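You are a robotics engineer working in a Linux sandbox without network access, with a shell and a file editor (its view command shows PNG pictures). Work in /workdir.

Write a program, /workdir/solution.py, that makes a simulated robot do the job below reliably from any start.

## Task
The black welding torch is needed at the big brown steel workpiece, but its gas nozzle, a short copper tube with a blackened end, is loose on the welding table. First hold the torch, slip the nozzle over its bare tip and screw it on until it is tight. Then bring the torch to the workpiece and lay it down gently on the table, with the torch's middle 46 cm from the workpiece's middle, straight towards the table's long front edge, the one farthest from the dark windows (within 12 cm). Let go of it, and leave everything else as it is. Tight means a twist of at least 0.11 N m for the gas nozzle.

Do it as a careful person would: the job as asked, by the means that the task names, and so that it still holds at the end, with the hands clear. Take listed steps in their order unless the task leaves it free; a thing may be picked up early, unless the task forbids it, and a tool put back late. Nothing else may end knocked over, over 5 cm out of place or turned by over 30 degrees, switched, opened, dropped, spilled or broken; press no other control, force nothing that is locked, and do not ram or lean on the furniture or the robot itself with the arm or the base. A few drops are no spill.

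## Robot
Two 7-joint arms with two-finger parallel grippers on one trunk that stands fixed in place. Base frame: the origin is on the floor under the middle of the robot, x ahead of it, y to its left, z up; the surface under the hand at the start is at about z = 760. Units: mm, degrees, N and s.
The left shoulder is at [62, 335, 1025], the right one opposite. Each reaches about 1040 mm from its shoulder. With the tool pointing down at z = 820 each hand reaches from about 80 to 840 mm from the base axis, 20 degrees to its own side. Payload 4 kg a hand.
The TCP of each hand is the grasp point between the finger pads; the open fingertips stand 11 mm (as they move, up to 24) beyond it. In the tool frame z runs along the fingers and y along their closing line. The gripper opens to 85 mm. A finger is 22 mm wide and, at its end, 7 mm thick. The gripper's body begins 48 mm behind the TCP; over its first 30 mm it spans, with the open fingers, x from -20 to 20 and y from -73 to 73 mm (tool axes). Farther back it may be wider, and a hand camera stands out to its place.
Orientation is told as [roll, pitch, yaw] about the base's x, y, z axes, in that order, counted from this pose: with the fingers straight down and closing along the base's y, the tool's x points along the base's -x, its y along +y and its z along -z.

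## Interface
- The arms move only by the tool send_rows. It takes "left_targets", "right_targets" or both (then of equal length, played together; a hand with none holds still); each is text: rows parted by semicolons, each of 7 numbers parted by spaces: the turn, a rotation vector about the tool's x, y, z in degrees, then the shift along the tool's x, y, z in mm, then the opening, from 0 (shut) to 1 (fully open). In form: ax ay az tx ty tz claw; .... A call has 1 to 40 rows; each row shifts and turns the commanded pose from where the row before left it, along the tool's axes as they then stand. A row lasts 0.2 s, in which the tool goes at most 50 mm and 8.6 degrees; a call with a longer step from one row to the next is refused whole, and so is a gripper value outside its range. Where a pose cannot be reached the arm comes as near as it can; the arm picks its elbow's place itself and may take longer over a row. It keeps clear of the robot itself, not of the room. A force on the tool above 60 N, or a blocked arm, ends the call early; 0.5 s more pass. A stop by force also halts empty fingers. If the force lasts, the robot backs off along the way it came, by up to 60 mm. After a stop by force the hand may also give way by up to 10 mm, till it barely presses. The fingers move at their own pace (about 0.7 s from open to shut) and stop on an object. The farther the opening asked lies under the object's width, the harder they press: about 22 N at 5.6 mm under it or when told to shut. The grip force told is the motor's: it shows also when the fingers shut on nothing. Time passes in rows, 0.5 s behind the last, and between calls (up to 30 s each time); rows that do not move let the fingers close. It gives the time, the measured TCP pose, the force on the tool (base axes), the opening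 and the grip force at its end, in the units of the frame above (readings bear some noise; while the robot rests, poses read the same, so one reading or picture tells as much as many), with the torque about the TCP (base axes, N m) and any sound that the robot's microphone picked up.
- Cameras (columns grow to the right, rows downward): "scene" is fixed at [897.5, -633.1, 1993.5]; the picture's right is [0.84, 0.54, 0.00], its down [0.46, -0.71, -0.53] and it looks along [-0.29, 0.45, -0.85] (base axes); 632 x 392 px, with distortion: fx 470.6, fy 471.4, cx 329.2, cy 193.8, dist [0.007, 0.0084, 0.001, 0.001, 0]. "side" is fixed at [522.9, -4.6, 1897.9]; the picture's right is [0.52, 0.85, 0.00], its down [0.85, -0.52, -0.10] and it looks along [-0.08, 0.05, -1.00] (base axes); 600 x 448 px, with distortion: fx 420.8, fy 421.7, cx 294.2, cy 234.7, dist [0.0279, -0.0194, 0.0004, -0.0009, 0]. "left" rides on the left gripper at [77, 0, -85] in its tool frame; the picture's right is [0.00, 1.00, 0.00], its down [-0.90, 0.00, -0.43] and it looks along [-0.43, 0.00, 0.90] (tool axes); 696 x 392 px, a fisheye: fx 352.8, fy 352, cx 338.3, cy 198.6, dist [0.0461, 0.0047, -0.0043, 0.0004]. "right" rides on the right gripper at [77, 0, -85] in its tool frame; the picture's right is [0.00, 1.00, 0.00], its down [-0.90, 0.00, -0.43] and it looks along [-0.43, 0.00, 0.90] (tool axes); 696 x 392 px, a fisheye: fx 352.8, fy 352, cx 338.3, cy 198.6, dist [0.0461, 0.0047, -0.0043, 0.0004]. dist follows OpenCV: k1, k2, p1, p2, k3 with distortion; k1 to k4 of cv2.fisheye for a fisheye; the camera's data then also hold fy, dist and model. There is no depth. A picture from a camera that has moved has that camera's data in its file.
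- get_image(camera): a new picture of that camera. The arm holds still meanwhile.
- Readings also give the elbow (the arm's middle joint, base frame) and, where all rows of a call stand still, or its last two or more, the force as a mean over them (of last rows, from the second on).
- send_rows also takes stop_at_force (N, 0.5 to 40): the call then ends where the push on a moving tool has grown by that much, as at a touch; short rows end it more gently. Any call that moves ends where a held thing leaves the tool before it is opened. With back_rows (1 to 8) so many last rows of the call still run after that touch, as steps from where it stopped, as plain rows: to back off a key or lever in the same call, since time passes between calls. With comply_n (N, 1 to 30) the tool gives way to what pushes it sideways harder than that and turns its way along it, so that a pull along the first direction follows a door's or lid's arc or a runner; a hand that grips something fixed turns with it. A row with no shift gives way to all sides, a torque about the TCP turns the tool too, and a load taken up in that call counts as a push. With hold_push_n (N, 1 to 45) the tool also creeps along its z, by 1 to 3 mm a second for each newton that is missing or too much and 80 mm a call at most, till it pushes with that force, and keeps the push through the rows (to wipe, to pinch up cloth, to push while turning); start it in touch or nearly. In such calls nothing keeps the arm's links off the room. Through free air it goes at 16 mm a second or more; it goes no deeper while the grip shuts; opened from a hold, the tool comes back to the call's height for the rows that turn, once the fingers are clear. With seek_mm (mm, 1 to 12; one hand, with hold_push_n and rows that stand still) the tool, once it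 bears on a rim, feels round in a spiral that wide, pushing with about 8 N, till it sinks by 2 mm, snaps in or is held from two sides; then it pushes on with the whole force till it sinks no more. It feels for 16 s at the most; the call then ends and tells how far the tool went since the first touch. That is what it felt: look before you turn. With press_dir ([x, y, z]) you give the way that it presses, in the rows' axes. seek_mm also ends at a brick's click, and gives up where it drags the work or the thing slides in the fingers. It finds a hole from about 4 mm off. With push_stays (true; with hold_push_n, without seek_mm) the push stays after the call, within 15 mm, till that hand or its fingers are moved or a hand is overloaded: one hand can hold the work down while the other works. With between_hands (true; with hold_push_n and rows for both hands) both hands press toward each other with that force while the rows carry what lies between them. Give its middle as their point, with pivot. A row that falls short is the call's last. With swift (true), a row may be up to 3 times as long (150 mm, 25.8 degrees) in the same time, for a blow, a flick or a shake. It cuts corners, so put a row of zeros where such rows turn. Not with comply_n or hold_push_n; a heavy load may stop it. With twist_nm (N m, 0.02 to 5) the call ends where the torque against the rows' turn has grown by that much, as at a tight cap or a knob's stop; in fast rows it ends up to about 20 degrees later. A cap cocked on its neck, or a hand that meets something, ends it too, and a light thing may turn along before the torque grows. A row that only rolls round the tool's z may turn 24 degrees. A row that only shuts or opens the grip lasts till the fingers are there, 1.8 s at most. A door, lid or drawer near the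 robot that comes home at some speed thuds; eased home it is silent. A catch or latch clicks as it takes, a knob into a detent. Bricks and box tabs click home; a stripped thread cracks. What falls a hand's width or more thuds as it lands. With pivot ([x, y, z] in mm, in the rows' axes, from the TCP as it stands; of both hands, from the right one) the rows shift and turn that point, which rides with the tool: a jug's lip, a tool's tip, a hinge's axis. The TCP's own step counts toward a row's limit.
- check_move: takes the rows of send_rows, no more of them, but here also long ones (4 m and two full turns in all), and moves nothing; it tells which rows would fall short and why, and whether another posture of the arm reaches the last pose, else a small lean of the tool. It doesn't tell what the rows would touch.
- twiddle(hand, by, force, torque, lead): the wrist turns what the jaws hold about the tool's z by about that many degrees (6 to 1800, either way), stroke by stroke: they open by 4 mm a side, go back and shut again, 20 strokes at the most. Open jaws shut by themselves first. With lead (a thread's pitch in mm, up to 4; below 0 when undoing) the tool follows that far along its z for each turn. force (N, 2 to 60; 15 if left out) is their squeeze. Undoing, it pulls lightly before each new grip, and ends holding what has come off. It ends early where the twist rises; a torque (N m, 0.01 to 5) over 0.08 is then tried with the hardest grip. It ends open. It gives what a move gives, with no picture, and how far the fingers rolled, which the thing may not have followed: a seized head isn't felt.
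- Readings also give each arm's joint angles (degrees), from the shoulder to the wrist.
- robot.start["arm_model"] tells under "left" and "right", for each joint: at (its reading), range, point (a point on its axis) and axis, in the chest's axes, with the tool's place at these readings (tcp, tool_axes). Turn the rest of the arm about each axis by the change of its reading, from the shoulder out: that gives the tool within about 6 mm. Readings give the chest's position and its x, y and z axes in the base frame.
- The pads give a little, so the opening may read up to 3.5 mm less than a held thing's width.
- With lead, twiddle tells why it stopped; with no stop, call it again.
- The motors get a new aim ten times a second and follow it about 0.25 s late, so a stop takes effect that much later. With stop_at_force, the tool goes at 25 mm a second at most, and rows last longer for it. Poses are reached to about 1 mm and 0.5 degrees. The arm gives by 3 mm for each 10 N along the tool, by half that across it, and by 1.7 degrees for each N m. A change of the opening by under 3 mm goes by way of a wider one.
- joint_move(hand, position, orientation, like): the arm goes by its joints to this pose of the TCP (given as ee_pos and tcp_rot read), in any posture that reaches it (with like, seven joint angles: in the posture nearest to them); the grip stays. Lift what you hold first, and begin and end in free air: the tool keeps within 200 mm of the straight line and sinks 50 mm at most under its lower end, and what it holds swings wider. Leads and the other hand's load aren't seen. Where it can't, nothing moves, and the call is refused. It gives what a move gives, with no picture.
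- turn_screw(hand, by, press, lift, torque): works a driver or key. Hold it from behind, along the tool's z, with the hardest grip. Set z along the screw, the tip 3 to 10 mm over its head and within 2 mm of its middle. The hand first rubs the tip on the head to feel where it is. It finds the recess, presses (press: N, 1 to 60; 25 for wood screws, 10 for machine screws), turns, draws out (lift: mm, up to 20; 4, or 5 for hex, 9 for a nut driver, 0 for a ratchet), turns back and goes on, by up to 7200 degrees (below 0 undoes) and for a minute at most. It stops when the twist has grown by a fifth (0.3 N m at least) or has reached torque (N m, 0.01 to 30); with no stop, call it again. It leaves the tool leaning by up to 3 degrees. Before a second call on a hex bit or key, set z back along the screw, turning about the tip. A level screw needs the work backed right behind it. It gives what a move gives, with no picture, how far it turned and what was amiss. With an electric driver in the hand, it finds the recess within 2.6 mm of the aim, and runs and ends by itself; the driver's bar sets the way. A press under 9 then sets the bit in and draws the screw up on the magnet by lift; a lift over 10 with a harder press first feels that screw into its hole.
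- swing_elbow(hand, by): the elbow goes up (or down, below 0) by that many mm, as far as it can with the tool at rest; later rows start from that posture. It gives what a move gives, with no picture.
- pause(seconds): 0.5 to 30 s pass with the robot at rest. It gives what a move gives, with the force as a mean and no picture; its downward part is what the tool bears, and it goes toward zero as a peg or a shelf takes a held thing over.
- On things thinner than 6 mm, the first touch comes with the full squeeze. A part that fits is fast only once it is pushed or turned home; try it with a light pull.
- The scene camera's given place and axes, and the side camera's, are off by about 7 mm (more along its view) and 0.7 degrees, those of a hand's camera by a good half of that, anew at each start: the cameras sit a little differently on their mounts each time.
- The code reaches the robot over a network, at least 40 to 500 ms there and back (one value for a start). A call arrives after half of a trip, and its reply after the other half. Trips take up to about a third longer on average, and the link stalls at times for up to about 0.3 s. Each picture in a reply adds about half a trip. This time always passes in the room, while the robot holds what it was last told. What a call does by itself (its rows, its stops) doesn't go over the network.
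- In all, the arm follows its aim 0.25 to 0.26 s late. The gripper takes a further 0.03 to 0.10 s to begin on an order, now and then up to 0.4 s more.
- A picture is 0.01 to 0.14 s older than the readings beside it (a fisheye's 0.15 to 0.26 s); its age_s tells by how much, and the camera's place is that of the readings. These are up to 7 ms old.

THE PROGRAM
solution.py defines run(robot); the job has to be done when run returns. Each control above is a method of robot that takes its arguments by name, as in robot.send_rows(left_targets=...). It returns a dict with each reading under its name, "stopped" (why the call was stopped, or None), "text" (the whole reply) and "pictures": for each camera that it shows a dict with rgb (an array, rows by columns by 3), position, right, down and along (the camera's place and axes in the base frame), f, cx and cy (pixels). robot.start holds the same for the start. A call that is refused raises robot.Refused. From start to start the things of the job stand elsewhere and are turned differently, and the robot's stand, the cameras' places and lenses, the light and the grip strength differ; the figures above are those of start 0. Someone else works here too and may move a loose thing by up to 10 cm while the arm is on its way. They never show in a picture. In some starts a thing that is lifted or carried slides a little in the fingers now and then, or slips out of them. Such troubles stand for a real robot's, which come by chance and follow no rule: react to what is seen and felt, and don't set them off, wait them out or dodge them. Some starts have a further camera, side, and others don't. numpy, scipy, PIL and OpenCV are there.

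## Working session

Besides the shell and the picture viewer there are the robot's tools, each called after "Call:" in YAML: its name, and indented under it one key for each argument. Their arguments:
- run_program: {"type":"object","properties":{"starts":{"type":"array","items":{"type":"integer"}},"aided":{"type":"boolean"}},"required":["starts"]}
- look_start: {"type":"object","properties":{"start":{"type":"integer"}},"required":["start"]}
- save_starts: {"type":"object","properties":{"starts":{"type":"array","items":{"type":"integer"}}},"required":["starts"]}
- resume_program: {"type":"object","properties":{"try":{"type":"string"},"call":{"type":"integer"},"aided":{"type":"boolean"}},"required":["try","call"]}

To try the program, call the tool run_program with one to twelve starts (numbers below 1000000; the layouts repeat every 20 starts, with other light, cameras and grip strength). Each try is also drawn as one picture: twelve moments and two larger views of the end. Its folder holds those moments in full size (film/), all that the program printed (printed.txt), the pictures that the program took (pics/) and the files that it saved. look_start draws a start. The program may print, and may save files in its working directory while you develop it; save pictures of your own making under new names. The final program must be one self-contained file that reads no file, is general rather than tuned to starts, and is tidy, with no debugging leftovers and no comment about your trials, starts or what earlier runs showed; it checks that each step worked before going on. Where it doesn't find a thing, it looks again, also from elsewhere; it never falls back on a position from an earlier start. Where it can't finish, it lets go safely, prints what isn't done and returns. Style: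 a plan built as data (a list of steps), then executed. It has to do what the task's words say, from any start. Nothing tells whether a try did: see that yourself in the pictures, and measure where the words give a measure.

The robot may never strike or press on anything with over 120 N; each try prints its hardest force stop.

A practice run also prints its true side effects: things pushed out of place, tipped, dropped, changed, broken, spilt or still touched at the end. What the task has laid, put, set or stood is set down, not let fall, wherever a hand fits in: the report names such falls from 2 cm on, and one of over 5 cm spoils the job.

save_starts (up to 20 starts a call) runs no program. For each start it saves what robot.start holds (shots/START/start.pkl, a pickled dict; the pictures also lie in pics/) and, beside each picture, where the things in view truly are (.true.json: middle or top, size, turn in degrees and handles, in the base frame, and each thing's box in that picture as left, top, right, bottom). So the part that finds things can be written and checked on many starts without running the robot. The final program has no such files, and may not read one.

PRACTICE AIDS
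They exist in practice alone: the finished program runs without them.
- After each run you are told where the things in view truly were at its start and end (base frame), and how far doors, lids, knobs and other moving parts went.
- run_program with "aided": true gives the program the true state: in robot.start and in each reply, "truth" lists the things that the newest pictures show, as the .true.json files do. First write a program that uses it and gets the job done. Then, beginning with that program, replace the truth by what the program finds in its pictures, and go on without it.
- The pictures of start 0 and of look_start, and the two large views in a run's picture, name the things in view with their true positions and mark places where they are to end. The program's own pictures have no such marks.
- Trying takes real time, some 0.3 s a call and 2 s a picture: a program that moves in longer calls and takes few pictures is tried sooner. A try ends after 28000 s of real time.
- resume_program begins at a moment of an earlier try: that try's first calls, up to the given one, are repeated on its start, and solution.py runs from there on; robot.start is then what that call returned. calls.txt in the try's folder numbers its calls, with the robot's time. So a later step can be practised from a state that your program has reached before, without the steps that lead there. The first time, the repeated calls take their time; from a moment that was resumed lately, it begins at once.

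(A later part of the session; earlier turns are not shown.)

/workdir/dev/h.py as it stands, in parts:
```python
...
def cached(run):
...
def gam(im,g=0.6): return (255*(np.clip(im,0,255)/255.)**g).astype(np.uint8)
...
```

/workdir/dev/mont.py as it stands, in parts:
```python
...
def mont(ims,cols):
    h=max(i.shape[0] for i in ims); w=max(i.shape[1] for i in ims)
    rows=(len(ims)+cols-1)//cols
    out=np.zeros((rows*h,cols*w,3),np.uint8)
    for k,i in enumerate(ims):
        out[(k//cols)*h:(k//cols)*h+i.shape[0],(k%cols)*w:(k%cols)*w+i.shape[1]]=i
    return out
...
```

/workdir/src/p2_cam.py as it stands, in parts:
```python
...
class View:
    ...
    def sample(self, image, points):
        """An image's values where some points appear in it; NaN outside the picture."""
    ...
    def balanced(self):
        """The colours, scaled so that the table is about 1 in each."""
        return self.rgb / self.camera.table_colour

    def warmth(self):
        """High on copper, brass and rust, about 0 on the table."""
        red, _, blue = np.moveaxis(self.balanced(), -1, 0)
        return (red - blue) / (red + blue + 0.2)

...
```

```bash
cd /workdir && cat src/p5_job.py src/p9_dev.py dev/h.py; ls; ls dev
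```

```text
# ---------------------------------------------------------------------------------------------
# The steps of the job

WORK_SPOT = np.array([470.0, -77.0, 240.0])     # the torch's collar while the nozzle is fitted, over the table
PASS_SPOT = np.array([590.0, 10.0, 0.0])        # where both hands reach the torch's handle
PASS_BEARING, FINAL_BEARING = 125.0, 130.0
WAITING = {"left": np.array([440.0, 330.0, 1060.0]), "right": np.array([440.0, -380.0, 1060.0])}
TIGHT_TWIST, THREAD_LEAD = 0.17, 1.25


class Job:
    """What is known and what has been done so far."""

    def __init__(self, robot):
        readings = dict(robot.start)
        self.left, self.right = Arm(robot, "left", readings), Arm(robot, "right", readings)
        self.goal = self.nozzle = self.torch = None
        self.slipped_on = self.tight = self.passed = self.delivered = False
        self.turned = 0.0

    @property
    def table(self):
        return self.left.camera.table_height


def survey(job):
    """Calibrate the cameras on the table, find the workpiece and work out where the torch is to go."""
    left, right = job.left, job.right
    left.camera.learn(left.first_view)
    for place, axes in (([600, 300, 1100], facing(0, 35)), ([560, 330, 1000], facing(10, 35))):
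        left.move(np.array(place, float), axes)
        left.look()
    left.travel(np.array([470, 130, 990.0]), facing(90))
    left.look()
    right.camera.grid, right.camera.grid_is_known = left.camera.grid, True
    right.camera.learn(right.first_view)
    job.nozzle = find_nozzle(right.first_view)
    job.torch = find_torch(right.first_view)
    job.goal = at_height(job.nozzle.origin + [152, 427, 0], job.table)


def take_nozzle(job):
    left = job.left
    nozzle = job.nozzle
    left.travel(at_height(nozzle.origin - 40 * heading(180), job.table + 120), facing(180))
    across = left.look()
    nozzle = find_nozzle(across)
    if nozzle is None:
        raise Trouble("the nozzle is not where it was seen")
    left.move(at_height(nozzle.origin, job.table + NOZZLE_LENGTH + 32), facing(90), swing=8.5)
    over = left.look()
    again = find_nozzle(over)
    if again is None or np.linalg.norm(again.origin - nozzle.origin) > 4:
        job.nozzle = again or nozzle
        raise Trouble("the nozzle has moved")
    nozzle = job.nozzle = fit_loose_nozzle([across, over], Part(at_height(again.origin, job.table), Z))
    print(f"nozzle at {nozzle.origin.round(1)}")
    left.opening = 0.7
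    if not left.move(nozzle.origin + NOZZLE_GRIP * Z, facing(90), stop_at_force=6):
        raise Trouble("the left hand touched something on its way down to the nozzle")
    if abs(left.shut() - 2 * NOZZLE_RADIUS) > 2.5:
        left.open()
        raise Trouble("the left hand did not close on the nozzle")
    centred = nozzle.origin - left.axes[:, 1] * ((nozzle.origin - left.tcp) @ left.axes[:, 1])
    left.take_load("nozzle", centred, tool_axes(-Z, left.axes[:, 0]))
    left.look()
    left.rise_to(job.table + 160, step=25)
    left.look()
    left.travel(WORK_SPOT + [0, 270, job.table + 20], tool_axes(-Y, X + Z), like=WRIST_LEVEL)


def take_torch(job, arm):
    torch = job.torch
    for clearance in (150, 45):
        place = torch.origin + TORCH_GRIP * torch.axes[:, 0] + clearance * Z
        axes = facing(bearing(torch.axes[:, 0]))
        (arm.travel if clearance > 100 else arm.move)(place, axes)
        seen = find_torch(arm.look())
        if seen is None:
            raise Trouble("the torch is not where it was seen")
        moved = np.linalg.norm(seen.origin - torch.origin)
        torch = job.torch = seen
        print(f"torch at {torch.origin.round(1)}, bearing {bearing(torch.axes[:, 0]):.1f}")
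    if moved > 12:
        raise Trouble("the torch has moved")
    place = torch.origin + TORCH_GRIP * torch.axes[:, 0] + 4.5 * Z
    if not arm.move(place, facing(bearing(torch.axes[:, 0])), stop_at_force=8):
        raise Trouble("the hand touched something on its way down to the torch")
    if abs(arm.shut() - 2 * HANDLE_RADIUS) > 3:
        arm.open()
        raise Trouble("the hand did not close on the torch's handle")
    arm.take_load("torch", torch.origin, torch.axes)


def carry_torch(arm, point, place, way, lean, **options):
    """Bring a point of the held torch to a place, with the handle level along a bearing."""
    handed = np.sign(arm.load_pose()[1][2, 2])
    axes = torch_axes(heading(way), heading(way + 90 * handed), lean)
    return arm.move(*arm.pose_for(place - axes @ point, axes), **{"step": 25, "swing": 5, **options})


def hold_torch(job):
    right = job.right
    take_torch(job, right)
    right.rise_to(job.table + WORK_SPOT[2], step=25)
    carry_torch(right, COLLAR, WORK_SPOT + job.table * Z, 135, 8.5)
    print("load", right.force())


def nozzle_pose(job, tip, depth, roll):
    """The left tool's pose with the nozzle's mouth on the tip's axis, so far from the collar."""
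    return job.left.pose_for(tip.origin + depth * tip.axis, tool_axes(-tip.axis, Z) @ turn(Z, roll))


def slip_on(job):
    left = job.left
    origin, axes = job.right.load_pose()
    tip = Part(origin + axes @ COLLAR, axes @ TIP_WAY)
    print("expected", tip)
    views = []
    for roll, depth in ((-45, 140), (-135, 140), (-225, 110), (-290, 110)):
        left.move(*nozzle_pose(job, tip, depth, roll))
        views.append(left.look())
        if len(views) >= 2:
            tip = find_tip(views, tip)
            if tip is None:
                raise Trouble("the torch's tip was not seen")
            print("tip", tip)
    left.move(*nozzle_pose(job, tip, WIRE_END + 8, roll), rest=1)
    free = left.force() @ tip.axis
    if not left.move(*nozzle_pose(job, tip, BRASS_END + 4, roll), step=2.5, stop_at_force=2.5):
        raise Trouble("the nozzle did not go over the tip")
    side = unit(np.cross(tip.axis, Z))
    for offset in [0 * side] + [1.2 * turn(tip.axis, angle) @ side for angle in (0, 120, 240, 60, 180, 300)]:
        trial = Part(tip.origin + offset, tip.axis)
        left.move(*nozzle_pose(job, trial, BRASS_END + 3, roll))
        for depth in BRASS_END + np.arange(1, -6, -1.5):
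            left.move(*nozzle_pose(job, trial, depth, roll), rest=3)
            push = left.reading("mean force") @ tip.axis - free
            print("peck", offset.round(1), depth, round(push, 2), (left.load_pose()[0] - tip.origin).round(1))
            if push > 0.9:
                break
        else:
            break
        left.move(*nozzle_pose(job, trial, BRASS_END + 3, roll))
    else:
        raise Trouble("the nozzle catches on the tip's shoulder")
    left.move(*nozzle_pose(job, trial, 7, roll), step=2.5, stop_at_force=2.5)
    for depth in np.arange(5, -6, -1.2):
        left.move(*nozzle_pose(job, trial, depth, roll), rest=3)
        push = left.reading("mean force") @ tip.axis - free
        print("seat", round(depth, 1), round(push, 2), left.reading("mean force"))
        if push > 1.6:
            break
    for roll in (roll + 100, roll + 200):
        depth -= THREAD_LEAD * 100 / 360
        left.move(*nozzle_pose(job, trial, depth, roll), rest=3)
        print("start", roll, left.reading("mean force"), left.axes.T @ left.reading("ft_torque"))
    job.turned = 200
    left.move(*nozzle_pose(job, trial, depth + 4, roll), rest=3)
    print("pull", left.reading("mean force") @ tip.axis - free)
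    left.move(*nozzle_pose(job, trial, depth + 1.5, roll), rest=3)
    print("back", left.reading("mean force") @ tip.axis - free)
    job.slipped_on = True


def screw_tight(job):
    left = job.left
    left.load = None
    reply = left.call("twiddle", hand="left", by=1080, force=15, torque=TIGHT_TWIST, lead=THREAD_LEAD)
    left.aim = (left.tcp, left.axes)
    job.turned += reply["fingers rolled"]
    print("turned", job.turned, reply["stopped"])
    left.look()
    if not reply["stopped"]:
        raise Trouble("the nozzle does not get tight")
    left.open(0.7)
    left.move(left.tcp - 110 * left.axes[:, 2])
    left.open()
    left.look()
    job.tight = True


def lay_down(job, arm, point, place, way):
    """Carry the held torch so that a point of it is over a place, and set it on the table there."""
    height = job.table + HANDLE_RADIUS
    carry_torch(arm, point, at_height(place, arm.load_pose()[0][2]), way, -TORCH_LEAN)
    print("carried", arm.force(), arm.axes.T @ arm.reading("ft_torque"))
    arm.look()
    arm.move(at_height(arm.aim[0], height + 40), step=20)
    print("low", arm.force(), arm.axes.T @ arm.reading("ft_torque"))
    arm.move(at_height(arm.aim[0], height + 4.5), step=4, stop_at_force=12)
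    print("down", arm.force(), arm.axes.T @ arm.reading("ft_torque"))
    job.torch = Torch(*arm.load_pose())
    arm.open()
    arm.rise_to(height + 150)
    job.torch = find_torch(arm.look()) or job.torch
    print(f"torch at {job.torch.origin.round(1)}, bearing {bearing(job.torch.axes[:, 0]):.1f}")


def pass_over(job):
    job.left.travel(WAITING["left"] + [0, 80, 60], facing(110))
    lay_down(job, job.right, np.zeros(3), PASS_SPOT, PASS_BEARING)
    job.right.travel(WAITING["right"], facing(125))
    job.passed = True


def deliver(job):
    left = job.left
    take_torch(job, left)
    for lift in (40, 80, 120):
        left.rise_to(job.table + 23 + lift, step=15)
        print("lift", left.force(), left.axes.T @ left.reading("ft_torque"))
        left.look()
    lay_down(job, left, TORCH_MIDDLE, job.goal - [20, 30, 0], FINAL_BEARING)
    job.delivered = True


Step = namedtuple("Step", "name action is_done")

PLAN = [
    Step("find the workpiece", survey, lambda job: job.goal is not None),
    Step("take the nozzle", take_nozzle, lambda job: job.left.holds("nozzle") or job.slipped_on),
    Step("hold the torch", hold_torch, lambda job: job.right.holds("torch") or job.tight),
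    Step("slip the nozzle over the tip", slip_on, lambda job: job.slipped_on),
    Step("screw the nozzle tight", screw_tight, lambda job: job.tight),
    Step("pass the torch to the left hand", pass_over, lambda job: job.passed),
    Step("lay the torch down at the workpiece", deliver, lambda job: job.delivered),
]


def run(robot):
    job = Job(robot)
    work(job)


def work(job):
    troubles = 0
    while troubles < 1:
        step = next((step for step in PLAN if not step.is_done(job)), None)
        if step is None:
            break
        print(f"Step: {step.name}")
        try:
            step.action(job)
        except Trouble as trouble:
            print(f"Trouble: {trouble}")
            troubles += 1


# ===== development harness =====
import pickle, sys, traceback, os
np.set_printoptions(precision=2, suppress=True, linewidth=170)
class Spy:
    def __init__(s, robot):
        s.robot = robot; s.start = robot.start; s.Refused = robot.Refused; s.shots = []; s.n = 0; s.log = open('log.txt', 'w'); s.job = None; s.last0 = s.start
    def __getattr__(s, name):
        def call(**kw):
            d0 = getattr(s.robot, name)(**kw); s.n += 1; s.last = {**getattr(s, 'last0', s.start), 'truth': None, **d0}; s.last0 = d = s.last
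            h = kw.get('hand') or kw.get('camera') or ('left' if 'left_targets' in kw else 'right' if 'right_targets' in kw else 'left')
            extra = [l for l in d['text'].split('\n') if not l.startswith(('left_', 'right_', 'chest', 'clock', 'left joints', 'right joints', 'truth'))]
            if name == 'get_image': extra = []
            g = lambda k: d.get(h + '_' + k)
            s.log.write(f"{s.n} {d['clock']} {name} {h} p{g('ee_pos')} r{g('tcp_rot')} F{g('mean force') or g('ft_force')} T{g('ft_torque')} w{d.get('left_grip_width')},{d.get('right_grip_width')} J{g('joint angles')} E{g('elbow')} {extra}\n"); s.log.flush()
            if extra: print('   #', s.n, d['clock'], name, h, str(extra)[:300])
            if name == 'get_image':
                s.shots.append(dict(n=s.n, cam=h, pic=d['pictures'][h], state={k: v for k, v in d.items() if k != 'pictures'}))
                T = {t['name']: t for t in d.get('truth') or []}; out = []
                for arm in ('left', 'right'):
                    p = np.array(d[arm + '_ee_pos']); A = to_axes(d[arm + '_tcp_rot'])
                    if 'gas nozzle' in T and np.linalg.norm(T['gas nozzle']['centre'] - p) < 40: out.append(f"noz in {arm} {A.T @ (T['gas nozzle']['centre'] - p)}")
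                    if 'welding torch' in T and 'torch trigger' in T and np.linalg.norm(T['welding torch']['handles'][0] - p) < 50:
                        G = np.array(T['welding torch']['handles'][0]); ey = -unit(T['torch trigger']['axis']); ex = unit(np.array(T['welding torch']['centre']) - G - 37.5 * ey)
                        out.append(f"torch in {arm} {A.T @ (G - p)} ex {A.T @ ex} ey {A.T @ ey}")
                if T: print('   # pic', s.n, d['clock'], h, 'G', T.get('welding torch', {}).get('handles'), 'mid', T.get('welding torch', {}).get('centre'), 'noz', T.get('gas nozzle', {}).get('centre'), T.get('gas nozzle', {}).get('tilt'), *out)
            return d0
        return call
def snapshot(job, spy, tag):
    import copy
    st = {k: v for k, v in job.__dict__.items() if k not in ('left', 'right')}
    plain = lambda v: (type(v).__name__, tuple(v)) if isinstance(v, tuple) and hasattr(v, '_fields') else ('', v)
    st = {k: plain(v) for k, v in st.items()}
    arms = {}
    for a in (job.left, job.right):
        c = a.camera
        arms[a.name] = dict(aim=a.aim, opening=a.opening, load=plain(a.load), cam={k: v for k, v in c.__dict__.items() if k != 'sightings'}, sight=[(v.tcp, v.axes, v.width, h) for v, h in c.sightings])
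    pickle.dump((st, arms, {k: v for k, v in job.left.readings.items() if k != 'pictures'}), open(f'state_{spy.n}.pkl', 'wb'))
def restore(spy, path):
    st, arms, rd = pickle.load(open(path, 'rb'))
    un = lambda t: globals()[t[0]](*t[1]) if t[0] else t[1]
    job = Job.__new__(Job); job.__dict__.update({k: un(v) for k, v in st.items()})
    for name, a in arms.items():
        arm = Arm.__new__(Arm); c = Camera.__new__(Camera); c.__dict__.update(a['cam'])
        c.sightings = [(View(c, np.zeros((1, 1, 3)), p, A, w), h) for p, A, w, h in a['sight']]
        arm.__dict__.update(robot=spy, name=name, readings=rd, aim=a['aim'], opening=a['opening'], load=un(a['load']), camera=c); setattr(job, name, arm)
    return job
RESUME = None
def run(robot):
    spy = Spy(robot)
    if RESUME: job = restore(spy, '/workdir/runs/%s/state_%d.pkl' % RESUME); spy.n = RESUME[1]
    else: job = Job(spy)
    for i, step in enumerate(PLAN):
        def wrap(j, f=step.action):
            snapshot(j, spy, f.__name__); print('   # call', spy.n, 'clock', j.left.readings['clock']); return f(j)
        PLAN[i] = step._replace(action=wrap)
    try:
        globals().get('experiment', work)(job)
    except Exception:
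        traceback.print_exc(file=sys.stdout)
    finally:
        for a in (job.left, job.right): print('   # calib', a.name, a.camera.mount_error, a.camera.grid)
        pickle.dump(dict(start=robot.start, shots=spy.shots), open('shots.pkl', 'wb'))
import pickle,json,sys,time,glob
exec(''.join(open(f).read() for f in sorted(glob.glob('/workdir/src/p[1-5]_*.py'))))
sys.path.insert(0,'/workdir/dev'); from mont import mont
np.set_printoptions(precision=2,suppress=True,linewidth=170)
def load(run,learn=True):
    D=pickle.load(open(f'/workdir/runs/{run}/shots.pkl','rb')); st=D['start']; cams={}; V={}
    for h in('left','right'):
        tcp=np.array(st[h+'_ee_pos']); A=to_axes(st[h+'_tcp_rot'])
        cams[h]=c=Camera(st['pictures'][h],tcp,A); V[h]=View(c,st['pictures'][h]['rgb'],tcp,A,st[h+'_grip_width'])
    for h in('left','right'):
        c=cams[h]
        if h=='right': c.grid=cams['left'].grid; c.grid_is_known=True
        if learn: c.learn(V[h])
        for s in D['shots']:
            if s['cam']!=h: continue
            d=s['state']; v=V[s['n']]=View(c,s['pic']['rgb'],np.array(d[h+'_ee_pos']),to_axes(d[h+'_tcp_rot']),d[h+'_grip_width']); v.state=d; v.cam=h
            v.truth={t['name']:t for t in d.get('truth') or []}
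            if learn: c.learn(v)
    return V
def cached(run):
    import os
    p=f'/tmp/cal_{run}.pkl'
    if os.path.exists(p):
        V=load(run,False); C=pickle.load(open(p,'rb'))
        for h in C: V[h].camera.__dict__.update(C[h])
    else:
        V=load(run); pickle.dump({h:{k:getattr(V[h].camera,k) for k in('mount_error','grid','table_colour')} for h in('left','right')},open(p,'wb'))
    return V
def gam(im,g=0.6): return (255*(np.clip(im,0,255)/255.)**g).astype(np.uint8)
def pix(v,P):
    e,A=v.pose(); return v.camera.pixels((P-e)@A)
build.sh
dev
pics
runs
shots
solution.py
src
start0
a.png
arm.py
c1.py
c2.py
c3.py
c4.py
c5.py
c6.py
c7.py
c8.py
cam.py
e1.py
e2.py
e3.py
e4.py
e5.py
e6.py
e6h.py
e7.py
h.py
m_left_0.png
m_left_1.png
m_right_0.png
m_right_1.png
m_scene_0.png
m_scene_1.png
m_side_0.png
m_side_1.png
mont.py
t1.py
t2.py
t3.py
t4.py
xlib.py
```

```bash
cd /workdir && ls runs shots; ls runs/015_start0 runs/015_start0/pics | head -80; cat runs/015_start0/printed.txt | cut -c1-330; cat dev/mont.py; cat dev/t1.py dev/t2.py
```

```text
runs:
002_start1
003_start0
004_start0
005_start0
006_start0
007_start0
008_start0
009_start0
010_start0
011_start0
012_start0
013_start5
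014_start5
015_start0
015_start1
015_start2

shots:
0
1
10
11
12
13
14
15
16
17
18
19
2
3
4
5
6
7
8
9
runs/015_start0:
calls.txt
film
film.png
log.txt
pics
printed.txt
shots.pkl
solution.py
state_0.pkl
state_23.pkl
state_34.pkl
state_63.pkl
state_71.pkl
state_85.pkl
state_9.pkl

runs/015_start0/pics:
000_left.json
000_left.png
000_right.json
000_right.png
000_scene.json
000_scene.png
000_side.json
000_side.png
003_left.json
003_left.png
007_left.json
007_left.png
011_left.json
011_left.png
015_left.json
015_left.png
019_left.json
019_left.png
024_left.json
024_left.png
028_left.json
028_left.png
034_right.json
034_right.png
038_right.json
038_right.png
048_left.json
048_left.png
052_left.json
052_left.png
056_left.json
056_left.png
060_left.json
060_left.png
085_left.json
085_left.png
090_left.json
090_left.png
096_right.json
096_right.png
105_right.json
105_right.png
110_left.json
110_left.png
113_left.json
113_left.png
120_left.json
120_left.png
124_left.json
124_left.png
129_left.json
129_left.png
133_left.json
133_left.png
142_left.json
142_left.png
Step: find the workpiece
   # call 0 clock 0.0
   # pic 3 4.0 left G [[565.0, -287.0, 779.0]] mid [471.0, -327.0, 771.0] noz [500.0, -30.0, 793.0] 0
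   # pic 6 7.2 left G [[565.0, -287.0, 779.0]] mid [471.0, -327.0, 771.0] noz [500.0, -30.0, 793.0] 0
   # pic 9 14.9 left G [[565.0, -287.0, 779.0]] mid [471.0, -327.0, 771.0] noz [500.0, -30.0, 793.0] 0
Step: take the nozzle
   # call 9 clock 14.9
   # pic 12 25.6 left G [[565.0, -287.0, 779.0]] mid [471.0, -327.0, 771.0] noz [500.0, -30.0, 793.0] 0
   # pic 15 31.7 left G [[565.0, -287.0, 779.0]] mid [471.0, -327.0, 771.0] noz [500.0, -30.0, 793.0] 0
nozzle at [499.8 -30.3 760.1]
   # pic 19 39.2 left G [[565.0, -287.0, 779.0]] mid [471.0, -327.0, 771.0] noz [500.0, -30.0, 793.0] 0 noz in left [-0.6  -0.07  8.1 ]
   # pic 22 43.0 left G [[565.0, -287.0, 779.0]] mid [471.0, -327.0, 771.0] noz [500.0, -29.0, 911.0] 0 noz in left [-0.7  -0.09  7.9 ]
Step: hold the torch
   # call 23 clock 50.9
   # pic 26 59.4 right G [[565.0, -287.0, 779.0]] mid [471.0, -327.0, 771.0] noz [470.0, 185.0, 1020.0] 90 noz in left [-0.25 -0.14  8.5 ]
torch at [ 566.4 -286.7  778.8], bearing -134.6
   # pic 29 63.7 right G [[565.0, -287.0, 779.0]] mid [471.0, -327.0, 771.0] noz [470.0, 185.0, 1020.0] 90 noz in left [-0.25 -0.14  8.4 ] torch in right [17.39  0.49 44.33] ex [-1.   -0.02  0.  ] ey [-0.   -0.98  0.2 ]
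torch at [ 566.5 -285.6  778.8], bearing -135.0
load [ 0.32 -1.22 -9.46]
Step: slip the nozzle over the tip
   # call 34 clock 78.8
expected Part(origin=array([ 467.66,  -77.84, 1000.09]), axis=array([-0.02,  0.99,  0.11]))
   # pic 37 82.2 left G [[621.0, -270.0, 996.0]] mid [581.0, -176.0, 1001.0] noz [464.0, 93.0, 1018.0] 84 noz in left [-0.45 -0.56  8.53] torch in right [15.7  -0.12  4.72] ex [-1.   -0.02  0.01] ey [ 0.   -0.98  0.19]
   # pic 40 87.8 left G [[621.0, -270.0, 996.0]] mid [581.0, -176.0, 1001.0] noz [464.0, 94.0, 1019.0] 84 noz in left [ 0.03 -0.15  7.96] torch in right [15.63 -0.19  4.75] ex [-1.   -0.02  0.01] ey [ 0.   -0.98  0.19]
tip Part(origin=array([470.36, -74.57, 999.12]), axis=array([-0.02,  1.  ,  0.08]))
   # pic 43 93.5 left G [[621.0, -270.0, 996.0]] mid [581.0, -176.0, 1001.0] noz [468.0, 68.0, 1012.0] 85 noz in left [-0.59 -0.1   8.7 ] torch in right [15.63 -0.19  4.75] ex [-1.   -0.02  0.01] ey [ 0.   -0.98  0.19]
tip Part(origin=array([470.48, -73.92, 998.83]), axis=array([-0.01,  1.  ,  0.09]))
   # pic 46 98.6 left G [[621.0, -270.0, 996.0]] mid [581.0, -176.0, 1001.0] noz [469.0, 68.0, 1011.0] 85 noz in left [-0.29  0.24  8.46] torch in right [15.63 -0.19  4.75] ex [-1.   -0.02  0.01] ey [ 0.   -0.98  0.19]
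tip Part(origin=array([470.32, -74.46, 998.87]), axis=array([-0.01,  1.  ,  0.08]))
peck [ 0.  0. -0.] 32.0 -0.07 [ 0.  31.4  3. ]
peck [ 0.  0. -0.] 30.5 0.27 [ 0.  29.8  2.9]
peck [ 0.  0. -0.] 29.0 -0.22 [-0.7 29.2  2.6]
peck [ 0.  0. -0.] 27.5 -0.01 [-0.6 27.2  2.9]
peck [ 0.  0. -0.] 26.0 -0.05 [-0.6 25.7  2.2]
seat 5.0 -0.62 [ 0.27 -0.63 -1.22]
seat 3.8 0.51 [-0.5   0.53 -1.62]
seat 2.6 2.12 [-1.32  2.15 -1.75]
start -190 [-1.22  2.15 -1.67] [-0.    0.01  0.02]
start -90 [-0.44  0.84 -1.3 ] [ 0.23 -0.12  0.05]
pull -3.6645943824973877
back -1.8146373301357595
Step: screw the nozzle tight
   # call 63 clock 136.2
   # 64 176.3 twiddle left ['fingers rolled: 339.0', 'strokes: 4', 'stopped: the twist at the wrist rose to the torque asked for']
turned 539.0 the twist at the wrist rose to the torque asked for
   # pic 66 177.5 left G [[621.0, -271.0, 996.0]] mid [582.0, -176.0, 1000.0] noz [472.0, -39.0, 997.0] 85 noz in left [ 3.94 -0.98  8.44] torch in right [16.25  0.13  4.77] ex [-1.   -0.03  0.03] ey [ 0.   -0.98  0.19]
   # pic 71 183.2 left G [[621.0, -271.0, 996.0]] mid [582.0, -176.0, 999.0] noz [472.0, -39.0, 997.0] 85 torch in right [16.25  0.13  4.77] ex [-1.   -0.02  0.04] ey [ 0.   -0.98  0.2 ]
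Step: pass the torch to the left hand
   # call 71 clock 183.2
carried [  0.64 -10.73 -13.25] [-0.11  0.02  0.44]
   # pic 76 194.7 right G [[588.0, 6.0, 989.0]] mid [569.0, 107.0, 996.0] noz [490.0, 261.0, 1025.0] 94 torch in right [16.93  0.77  9.62] ex [-0.98 -0.06 -0.2 ] ey [-0.04 -0.96  0.28]
low [ 0.52 -1.53 -9.46] [-0.01  0.24 -0.2 ]
down [ 1.87  0.2  -0.56] [ 0.17 -0.08 -0.25]
   # pic 84 209.1 right G [[589.0, 13.0, 779.0]] mid [565.0, 113.0, 774.0] noz [475.0, 263.0, 772.0] 95
torch at [589.4  14.4 778.8], bearing 126.5
Step: lay the torch down at the workpiece
   # call 85 clock 214.8
   # pic 88 220.5 left G [[589.0, 13.0, 779.0]] mid [565.0, 113.0, 774.0] noz [475.0, 263.0, 772.0] 95
torch at [589.5  13.9 778.9], bearing 126.5
   # pic 91 225.4 left G [[589.0, 13.0, 779.0]] mid [565.0, 113.0, 774.0] noz [475.0, 263.0, 772.0] 95
torch at [589.9  12.7 778.9], bearing 126.3
lift [  0.31  -4.65 -10.11] [-0.04  0.11  0.13]
   # pic 97 237.1 left G [[588.0, 12.0, 815.0]] mid [564.0, 111.0, 802.0] noz [476.0, 262.0, 787.0] 99 torch in left [19.3  -0.18  3.2 ] ex [-1.   -0.02  0.07] ey [ 0.01 -0.99  0.16]
lift [  0.12  -5.66 -10.62] [-0.01 -0.01  0.15]
   # pic 101 242.3 left G [[586.0, 9.0, 857.0]] mid [563.0, 108.0, 845.0] noz [476.0, 259.0, 830.0] 99 torch in left [18.62  0.36  3.34] ex [-1.   -0.03  0.06] ey [ 0.01 -0.99  0.16]
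lift [  0.64  -7.31 -11.6 ] [ 0.02 -0.05  0.27]
   # pic 105 247.8 left G [[587.0, 7.0, 898.0]] mid [565.0, 107.0, 890.0] noz [479.0, 260.0, 887.0] 98 torch in left [19.59  0.42  4.33] ex [-1.   -0.04  0.  ] ey [ 0.   -0.98  0.2 ]
carried [ -0.53  -8.27 -11.45] [-0.06 -0.01  0.51]
   # pic 109 254.7 left G [[659.0, 265.0, 903.0]] mid [640.0, 366.0, 898.0] noz [562.0, 522.0, 901.0] 98 torch in left [22.34  2.64  6.79] ex [-0.99 -0.14 -0.05] ey [ 0.1  -0.96  0.25]
low [ -0.21  -6.99 -10.2 ] [-0.02  0.1   0.34]
down [ 0.34 -5.68 -6.14] [ 0.07 -0.11  0.43]
   # pic 117 268.4 left G [[661.0, 260.0, 779.0]] mid [641.0, 360.0, 774.0] noz [558.0, 515.0, 772.0] 95
torch at [662.  260.  778.9], bearing 123.8
   # calib left [-2.2  -0.69  2.87 -0.19 -0.02 -0.57] [596.87 105.46  -0.04 760.35]
   # calib right [-5.44  2.71  0.19  0.04 -0.18  0.07] [596.82 105.78  -0.07 760.32]
import pickle,numpy as np,cv2,sys
def mont(ims,cols):
    h=max(i.shape[0] for i in ims); w=max(i.shape[1] for i in ims)
    rows=(len(ims)+cols-1)//cols
    out=np.zeros((rows*h,cols*w,3),np.uint8)
    for k,i in enumerate(ims):
        out[(k//cols)*h:(k//cols)*h+i.shape[0],(k%cols)*w:(k%cols)*w+i.shape[1]]=i
    return out
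if __name__=='__main__':
  for cam in ['scene','right','left','side']:
    for part in range(2):
        ims=[]
        for s in range(part*10,part*10+10):
            d=pickle.load(open(f'shots/{s}/start.pkl','rb'))
            if cam not in d['pictures']: continue
            im=d['pictures'][cam]['rgb'][:,:,::-1].copy()
            cv2.putText(im,str(s),(5,25),0,0.9,(0,255,255),2)
            ims.append(im)
        cv2.imwrite(f'dev/m_{cam}_{part}.png',mont(ims,3))
import pickle,json,sys,time
exec(''.join(open('/workdir/src/'+f).read() for f in ('p1_base.py','p2_cam.py')))
sys.path.insert(0,'/workdir/dev'); from mont import mont
np.set_printoptions(precision=2,suppress=True,linewidth=170)
def startview(s,h):
    d=pickle.load(open(f'/workdir/shots/{s}/start.pkl','rb'))
    tcp=np.array(d[h+'_ee_pos']); A=to_axes(d[h+'_tcp_rot'])
    c=Camera(d['pictures'][h],tcp,A); v=View(c,d['pictures'][h]['rgb'],tcp,A,d[h+'_grip_width']); c.learn(v); return v
if __name__=='__main__':
    ims=[]
    for s in range(20):
        for h in('left','right'):
            t=time.time(); v=startview(s,h); c=v.camera
            print(s,h,c.given_place,len(c.sightings[0][1]),c.mount_error,c.grid[:2]%50.8,c.grid[2:],c.table_colour,'%.2f'%(time.time()-t))
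        if s in(1,3,7):
            m=v.things(); g=np.uint8(np.nan_to_num(m,nan=0.5)*255)
            ims+=[np.uint8(v.rgb),np.dstack([g]*3),np.dstack([np.uint8(np.clip(v.redness()*400,0,255)),np.uint8(np.clip(v.warmth()*600,0,255)),g*0])]
    cv2.imwrite('/workdir/dev/a.png',mont(ims,3)[:,:,::-1])
exec(open('/workdir/dev/t1.py').read().split("if __name__")[0]); exec(open('/workdir/src/p3_find.py').read())
for s in range(20):
    T={t['name']:t for t in json.load(open(f'/workdir/shots/{s}/pics/000_right.true.json'))['things']}
    T.update({t['name']:t for t in json.load(open(f'/workdir/shots/{s}/pics/000_left.true.json'))['things']})
    for h in('left','right'):
        v=startview(s,h); t=time.time(); a=find_torch(v); t1=time.time(); n=find_nozzle(v); t2=time.time()
        print(s,h,'torch',None if a is None else (a.origin-T['welding torch']['handles'][0],round(bearing(a.axes[:,0]),1),round(match(v,v.things(),Part(a.origin,a.axes[:,0]),HANDLE),2)),
          'noz',None if n is None else (n.origin+33*n.axis-T['gas nozzle']['centre'],n.axis,round(match(v,nozzle_mask(v),n,NOZZLE),2)),'%.1f %.1f'%(t1-t,t2-t1))
```

```bash
cd /workdir && cat shots/0/pics/*scene*.true.json 2>/dev/null | head -150; ls shots/0 shots/0/pics
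```

```text
{"time_s": 0.0, "things": [{"name": "welding torch", "centre": [471.0, -327.0, 771.0], "size": [242.0, 38.0, 355.0], "yaw": -90.0, "tilt": 98, "foot_top_z": [711.0, 831.0], "handles": [[565.0, -287.0, 779.0]], "box": [184, 283, 333, 315]}, {"name": "welding table", "top": [686.0, -72.0, 760.0], "size": [1240.0, 420.0], "yaw": -90.0}, {"name": "torch trigger", "centre": [506.0, -313.0, 774.0], "moves": "slides", "axis": [0.7, -0.69, 0.2], "now": -0.0, "shut_open": [0.0, 4.0], "box": [263, 288, 280, 295]}, {"name": "gas nozzle", "centre": [500.0, -30.0, 793.0], "size": [23.0, 23.0, 66.0], "yaw": -90.0, "tilt": 0, "foot_top_z": [760.0, 826.0], "box": [323, 204, 331, 221]}]}shots/0:
pics
start.pkl

shots/0/pics:
000_left.json
000_left.png
000_left.true.json
000_right.json
000_right.png
000_right.true.json
000_scene.json
000_scene.png
000_scene.true.json
000_side.json
000_side.png
000_side.true.json
```

View /workdir/start0/pics/000_scene.png

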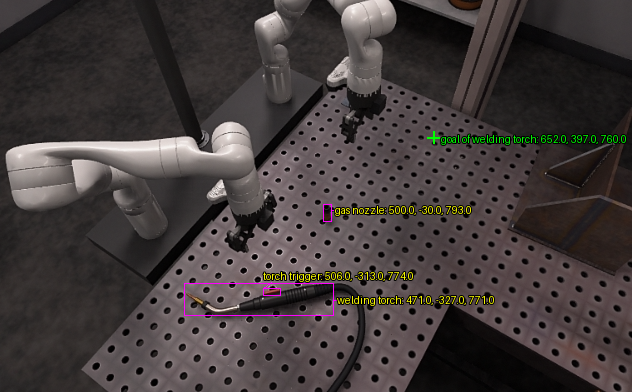

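```bash
cd /workdir && cat > dev/w1.py <<'E'
from h import *
ims=[]
for r in ['014_start5','015_start0','015_start1','015_start2']:
    V=cached(r)
    for n in (3,6):
        ims.append(gam(V[n].rgb))
        print(r,n,{k:(t.get('centre') or t.get('top'),t.get('size'),t.get('yaw')) for k,t in V[n].truth.items()})
cv2.imwrite('/workdir/dev/a.png',mont(ims,2)[:,:,::-1])
E
cd dev && python3 w1.py
```

```text
014_start5 3 {'welding torch': ([521.0, -277.0, 771.0], [242.0, 38.0, 355.0], -90.0), 'welding table': ([736.0, -22.0, 760.0], [1240.0, 420.0], -90.0), 'torch trigger': ([556.0, -263.0, 774.0], None, None), 'gas nozzle': ([550.0, 20.0, 793.0], [23.0, 23.0, 66.0], -90.0)}
014_start5 6 {'welding torch': ([521.0, -277.0, 771.0], [242.0, 38.0, 355.0], -90.0), 'welding table': ([736.0, -22.0, 760.0], [1240.0, 420.0], -90.0), 'torch trigger': ([556.0, -263.0, 774.0], None, None), 'tee joint test piece': ([370.0, 520.0, 785.0], [150.0, 70.0, 50.0], -90.0), 'gas nozzle': ([550.0, 20.0, 793.0], [23.0, 23.0, 66.0], -90.0)}
015_start0 3 {'welding torch': ([471.0, -327.0, 771.0], [242.0, 38.0, 355.0], -90.0), 'welding table': ([686.0, -72.0, 760.0], [1240.0, 420.0], -90.0), 'torch trigger': ([506.0, -313.0, 774.0], None, None), 'gas nozzle': ([500.0, -30.0, 793.0], [23.0, 23.0, 66.0], -90.0)}
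015_start0 6 {'welding torch': ([471.0, -327.0, 771.0], [242.0, 38.0, 355.0], -90.0), 'welding table': ([686.0, -72.0, 760.0], [1240.0, 420.0], -90.0), 'torch trigger': ([506.0, -313.0, 774.0], None, None), 'gas nozzle': ([500.0, -30.0, 793.0], [23.0, 23.0, 66.0], -90.0), 'tee joint test piece': ([320.0, 470.0, 785.0], [150.0, 70.0, 50.0], -90.0)}
015_start1 3 {'welding torch': ([521.0, -277.0, 771.0], [242.0, 38.0, 355.0], -90.0), 'welding table': ([736.0, -22.0, 760.0], [1240.0, 420.0], -90.0), 'torch trigger': ([556.0, -263.0, 774.0], None, None), 'gas nozzle': ([550.0, 20.0, 793.0], [23.0, 23.0, 66.0], -90.0)}
015_start1 6 {'welding torch': ([521.0, -277.0, 771.0], [242.0, 38.0, 355.0], -90.0), 'welding table': ([736.0, -22.0, 760.0], [1240.0, 420.0], -90.0), 'torch trigger': ([556.0, -263.0, 774.0], None, None), 'tee joint test piece': ([370.0, 520.0, 785.0], [150.0, 70.0, 50.0], -90.0), 'gas nozzle': ([550.0, 20.0, 793.0], [23.0, 23.0, 66.0], -90.0)}
015_start2 3 {'welding torch': ([521.0, -327.0, 771.0], [242.0, 38.0, 355.0], -90.0), 'welding table': ([736.0, -72.0, 760.0], [1240.0, 420.0], -90.0), 'torch trigger': ([556.0, -313.0, 774.0], None, None), 'gas nozzle': ([550.0, -30.0, 793.0], [23.0, 23.0, 66.0], -90.0), 'tee joint test piece': ([370.0, 470.0, 785.0], [150.0, 70.0, 50.0], -90.0)}
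015_start2 6 {'welding torch': ([521.0, -327.0, 771.0], [242.0, 38.0, 355.0], -90.0), 'welding table': ([736.0, -72.0, 760.0], [1240.0, 420.0], -90.0), 'torch trigger': ([556.0, -313.0, 774.0], None, None), 'tee joint test piece': ([370.0, 470.0, 785.0], [150.0, 70.0, 50.0], -90.0), 'gas nozzle': ([550.0, -30.0, 793.0], [23.0, 23.0, 66.0], -90.0)}
```

View /workdir/dev/a.png

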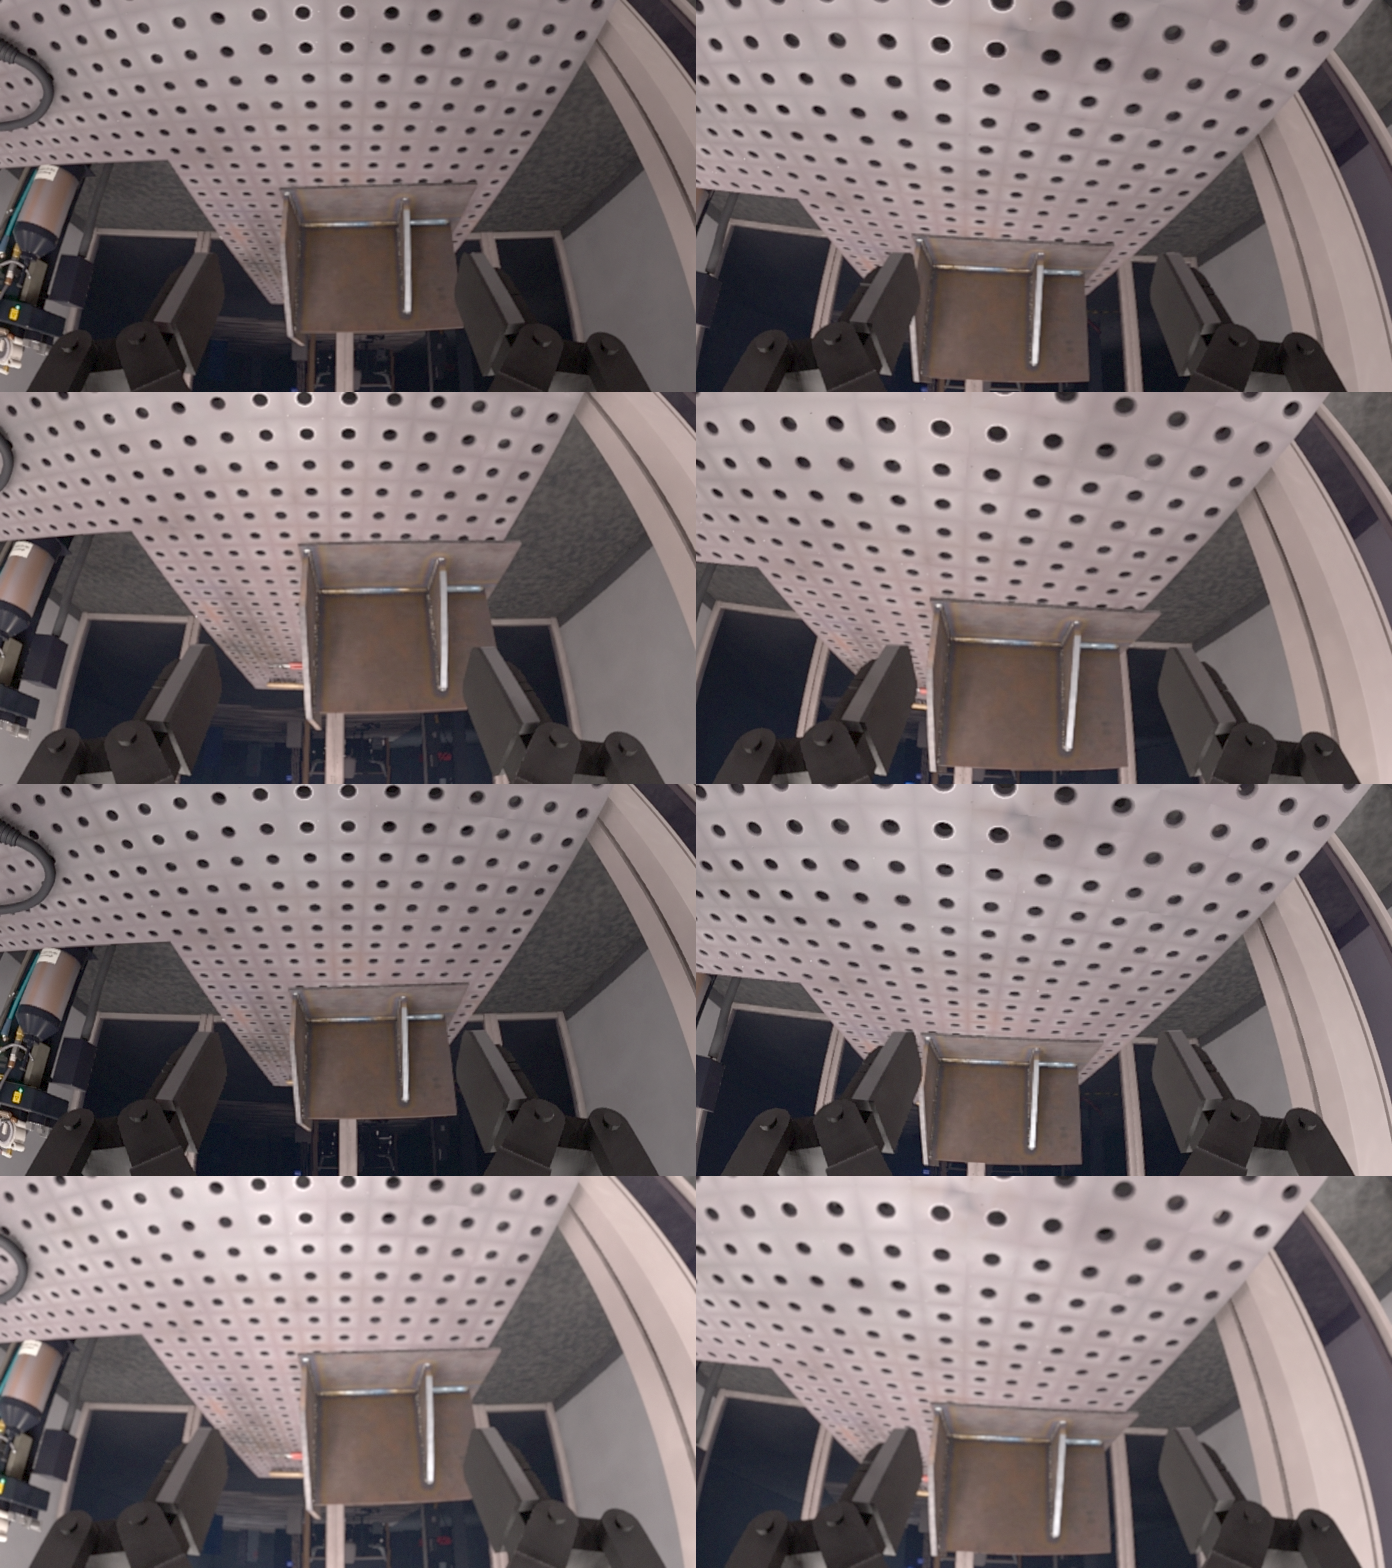

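```bash
cd /workdir && cat > dev/w2.py <<'E'
from h import *
ims=[]
xs=np.arange(700,1500,2.);ys=np.arange(850,0,-2.)
for r in ['014_start5','015_start0','015_start1','015_start2']:
    V=cached(r)
    for n in (3,):
        v=V[n]; P=np.stack(list(np.meshgrid(xs,ys))+[np.full((len(ys),len(xs)),770.)],-1)
        im=gam(np.nan_to_num(v.sample(v.rgb,P)))
        g=np.array(v.truth['gas nozzle']['centre'][:2])+[612,427]
        cv2.drawMarker(im,(int((g[0]-700)/2),int((850-g[1])/2)),(0,255,0))
        w=np.uint8(np.clip(np.nan_to_num(v.sample(v.warmth(),P))*800+60,0,255))
        b=np.uint8(np.clip(np.nan_to_num(v.sample(v.balanced()[...,2],P))*200,0,255))
        ims+=[im,np.dstack([w]*3),np.dstack([b]*3)]
cv2.imwrite('/workdir/dev/a.png',mont(ims,3)[:,:,::-1])
E
cd dev && python3 w2.py
```

```text
(no output)
```

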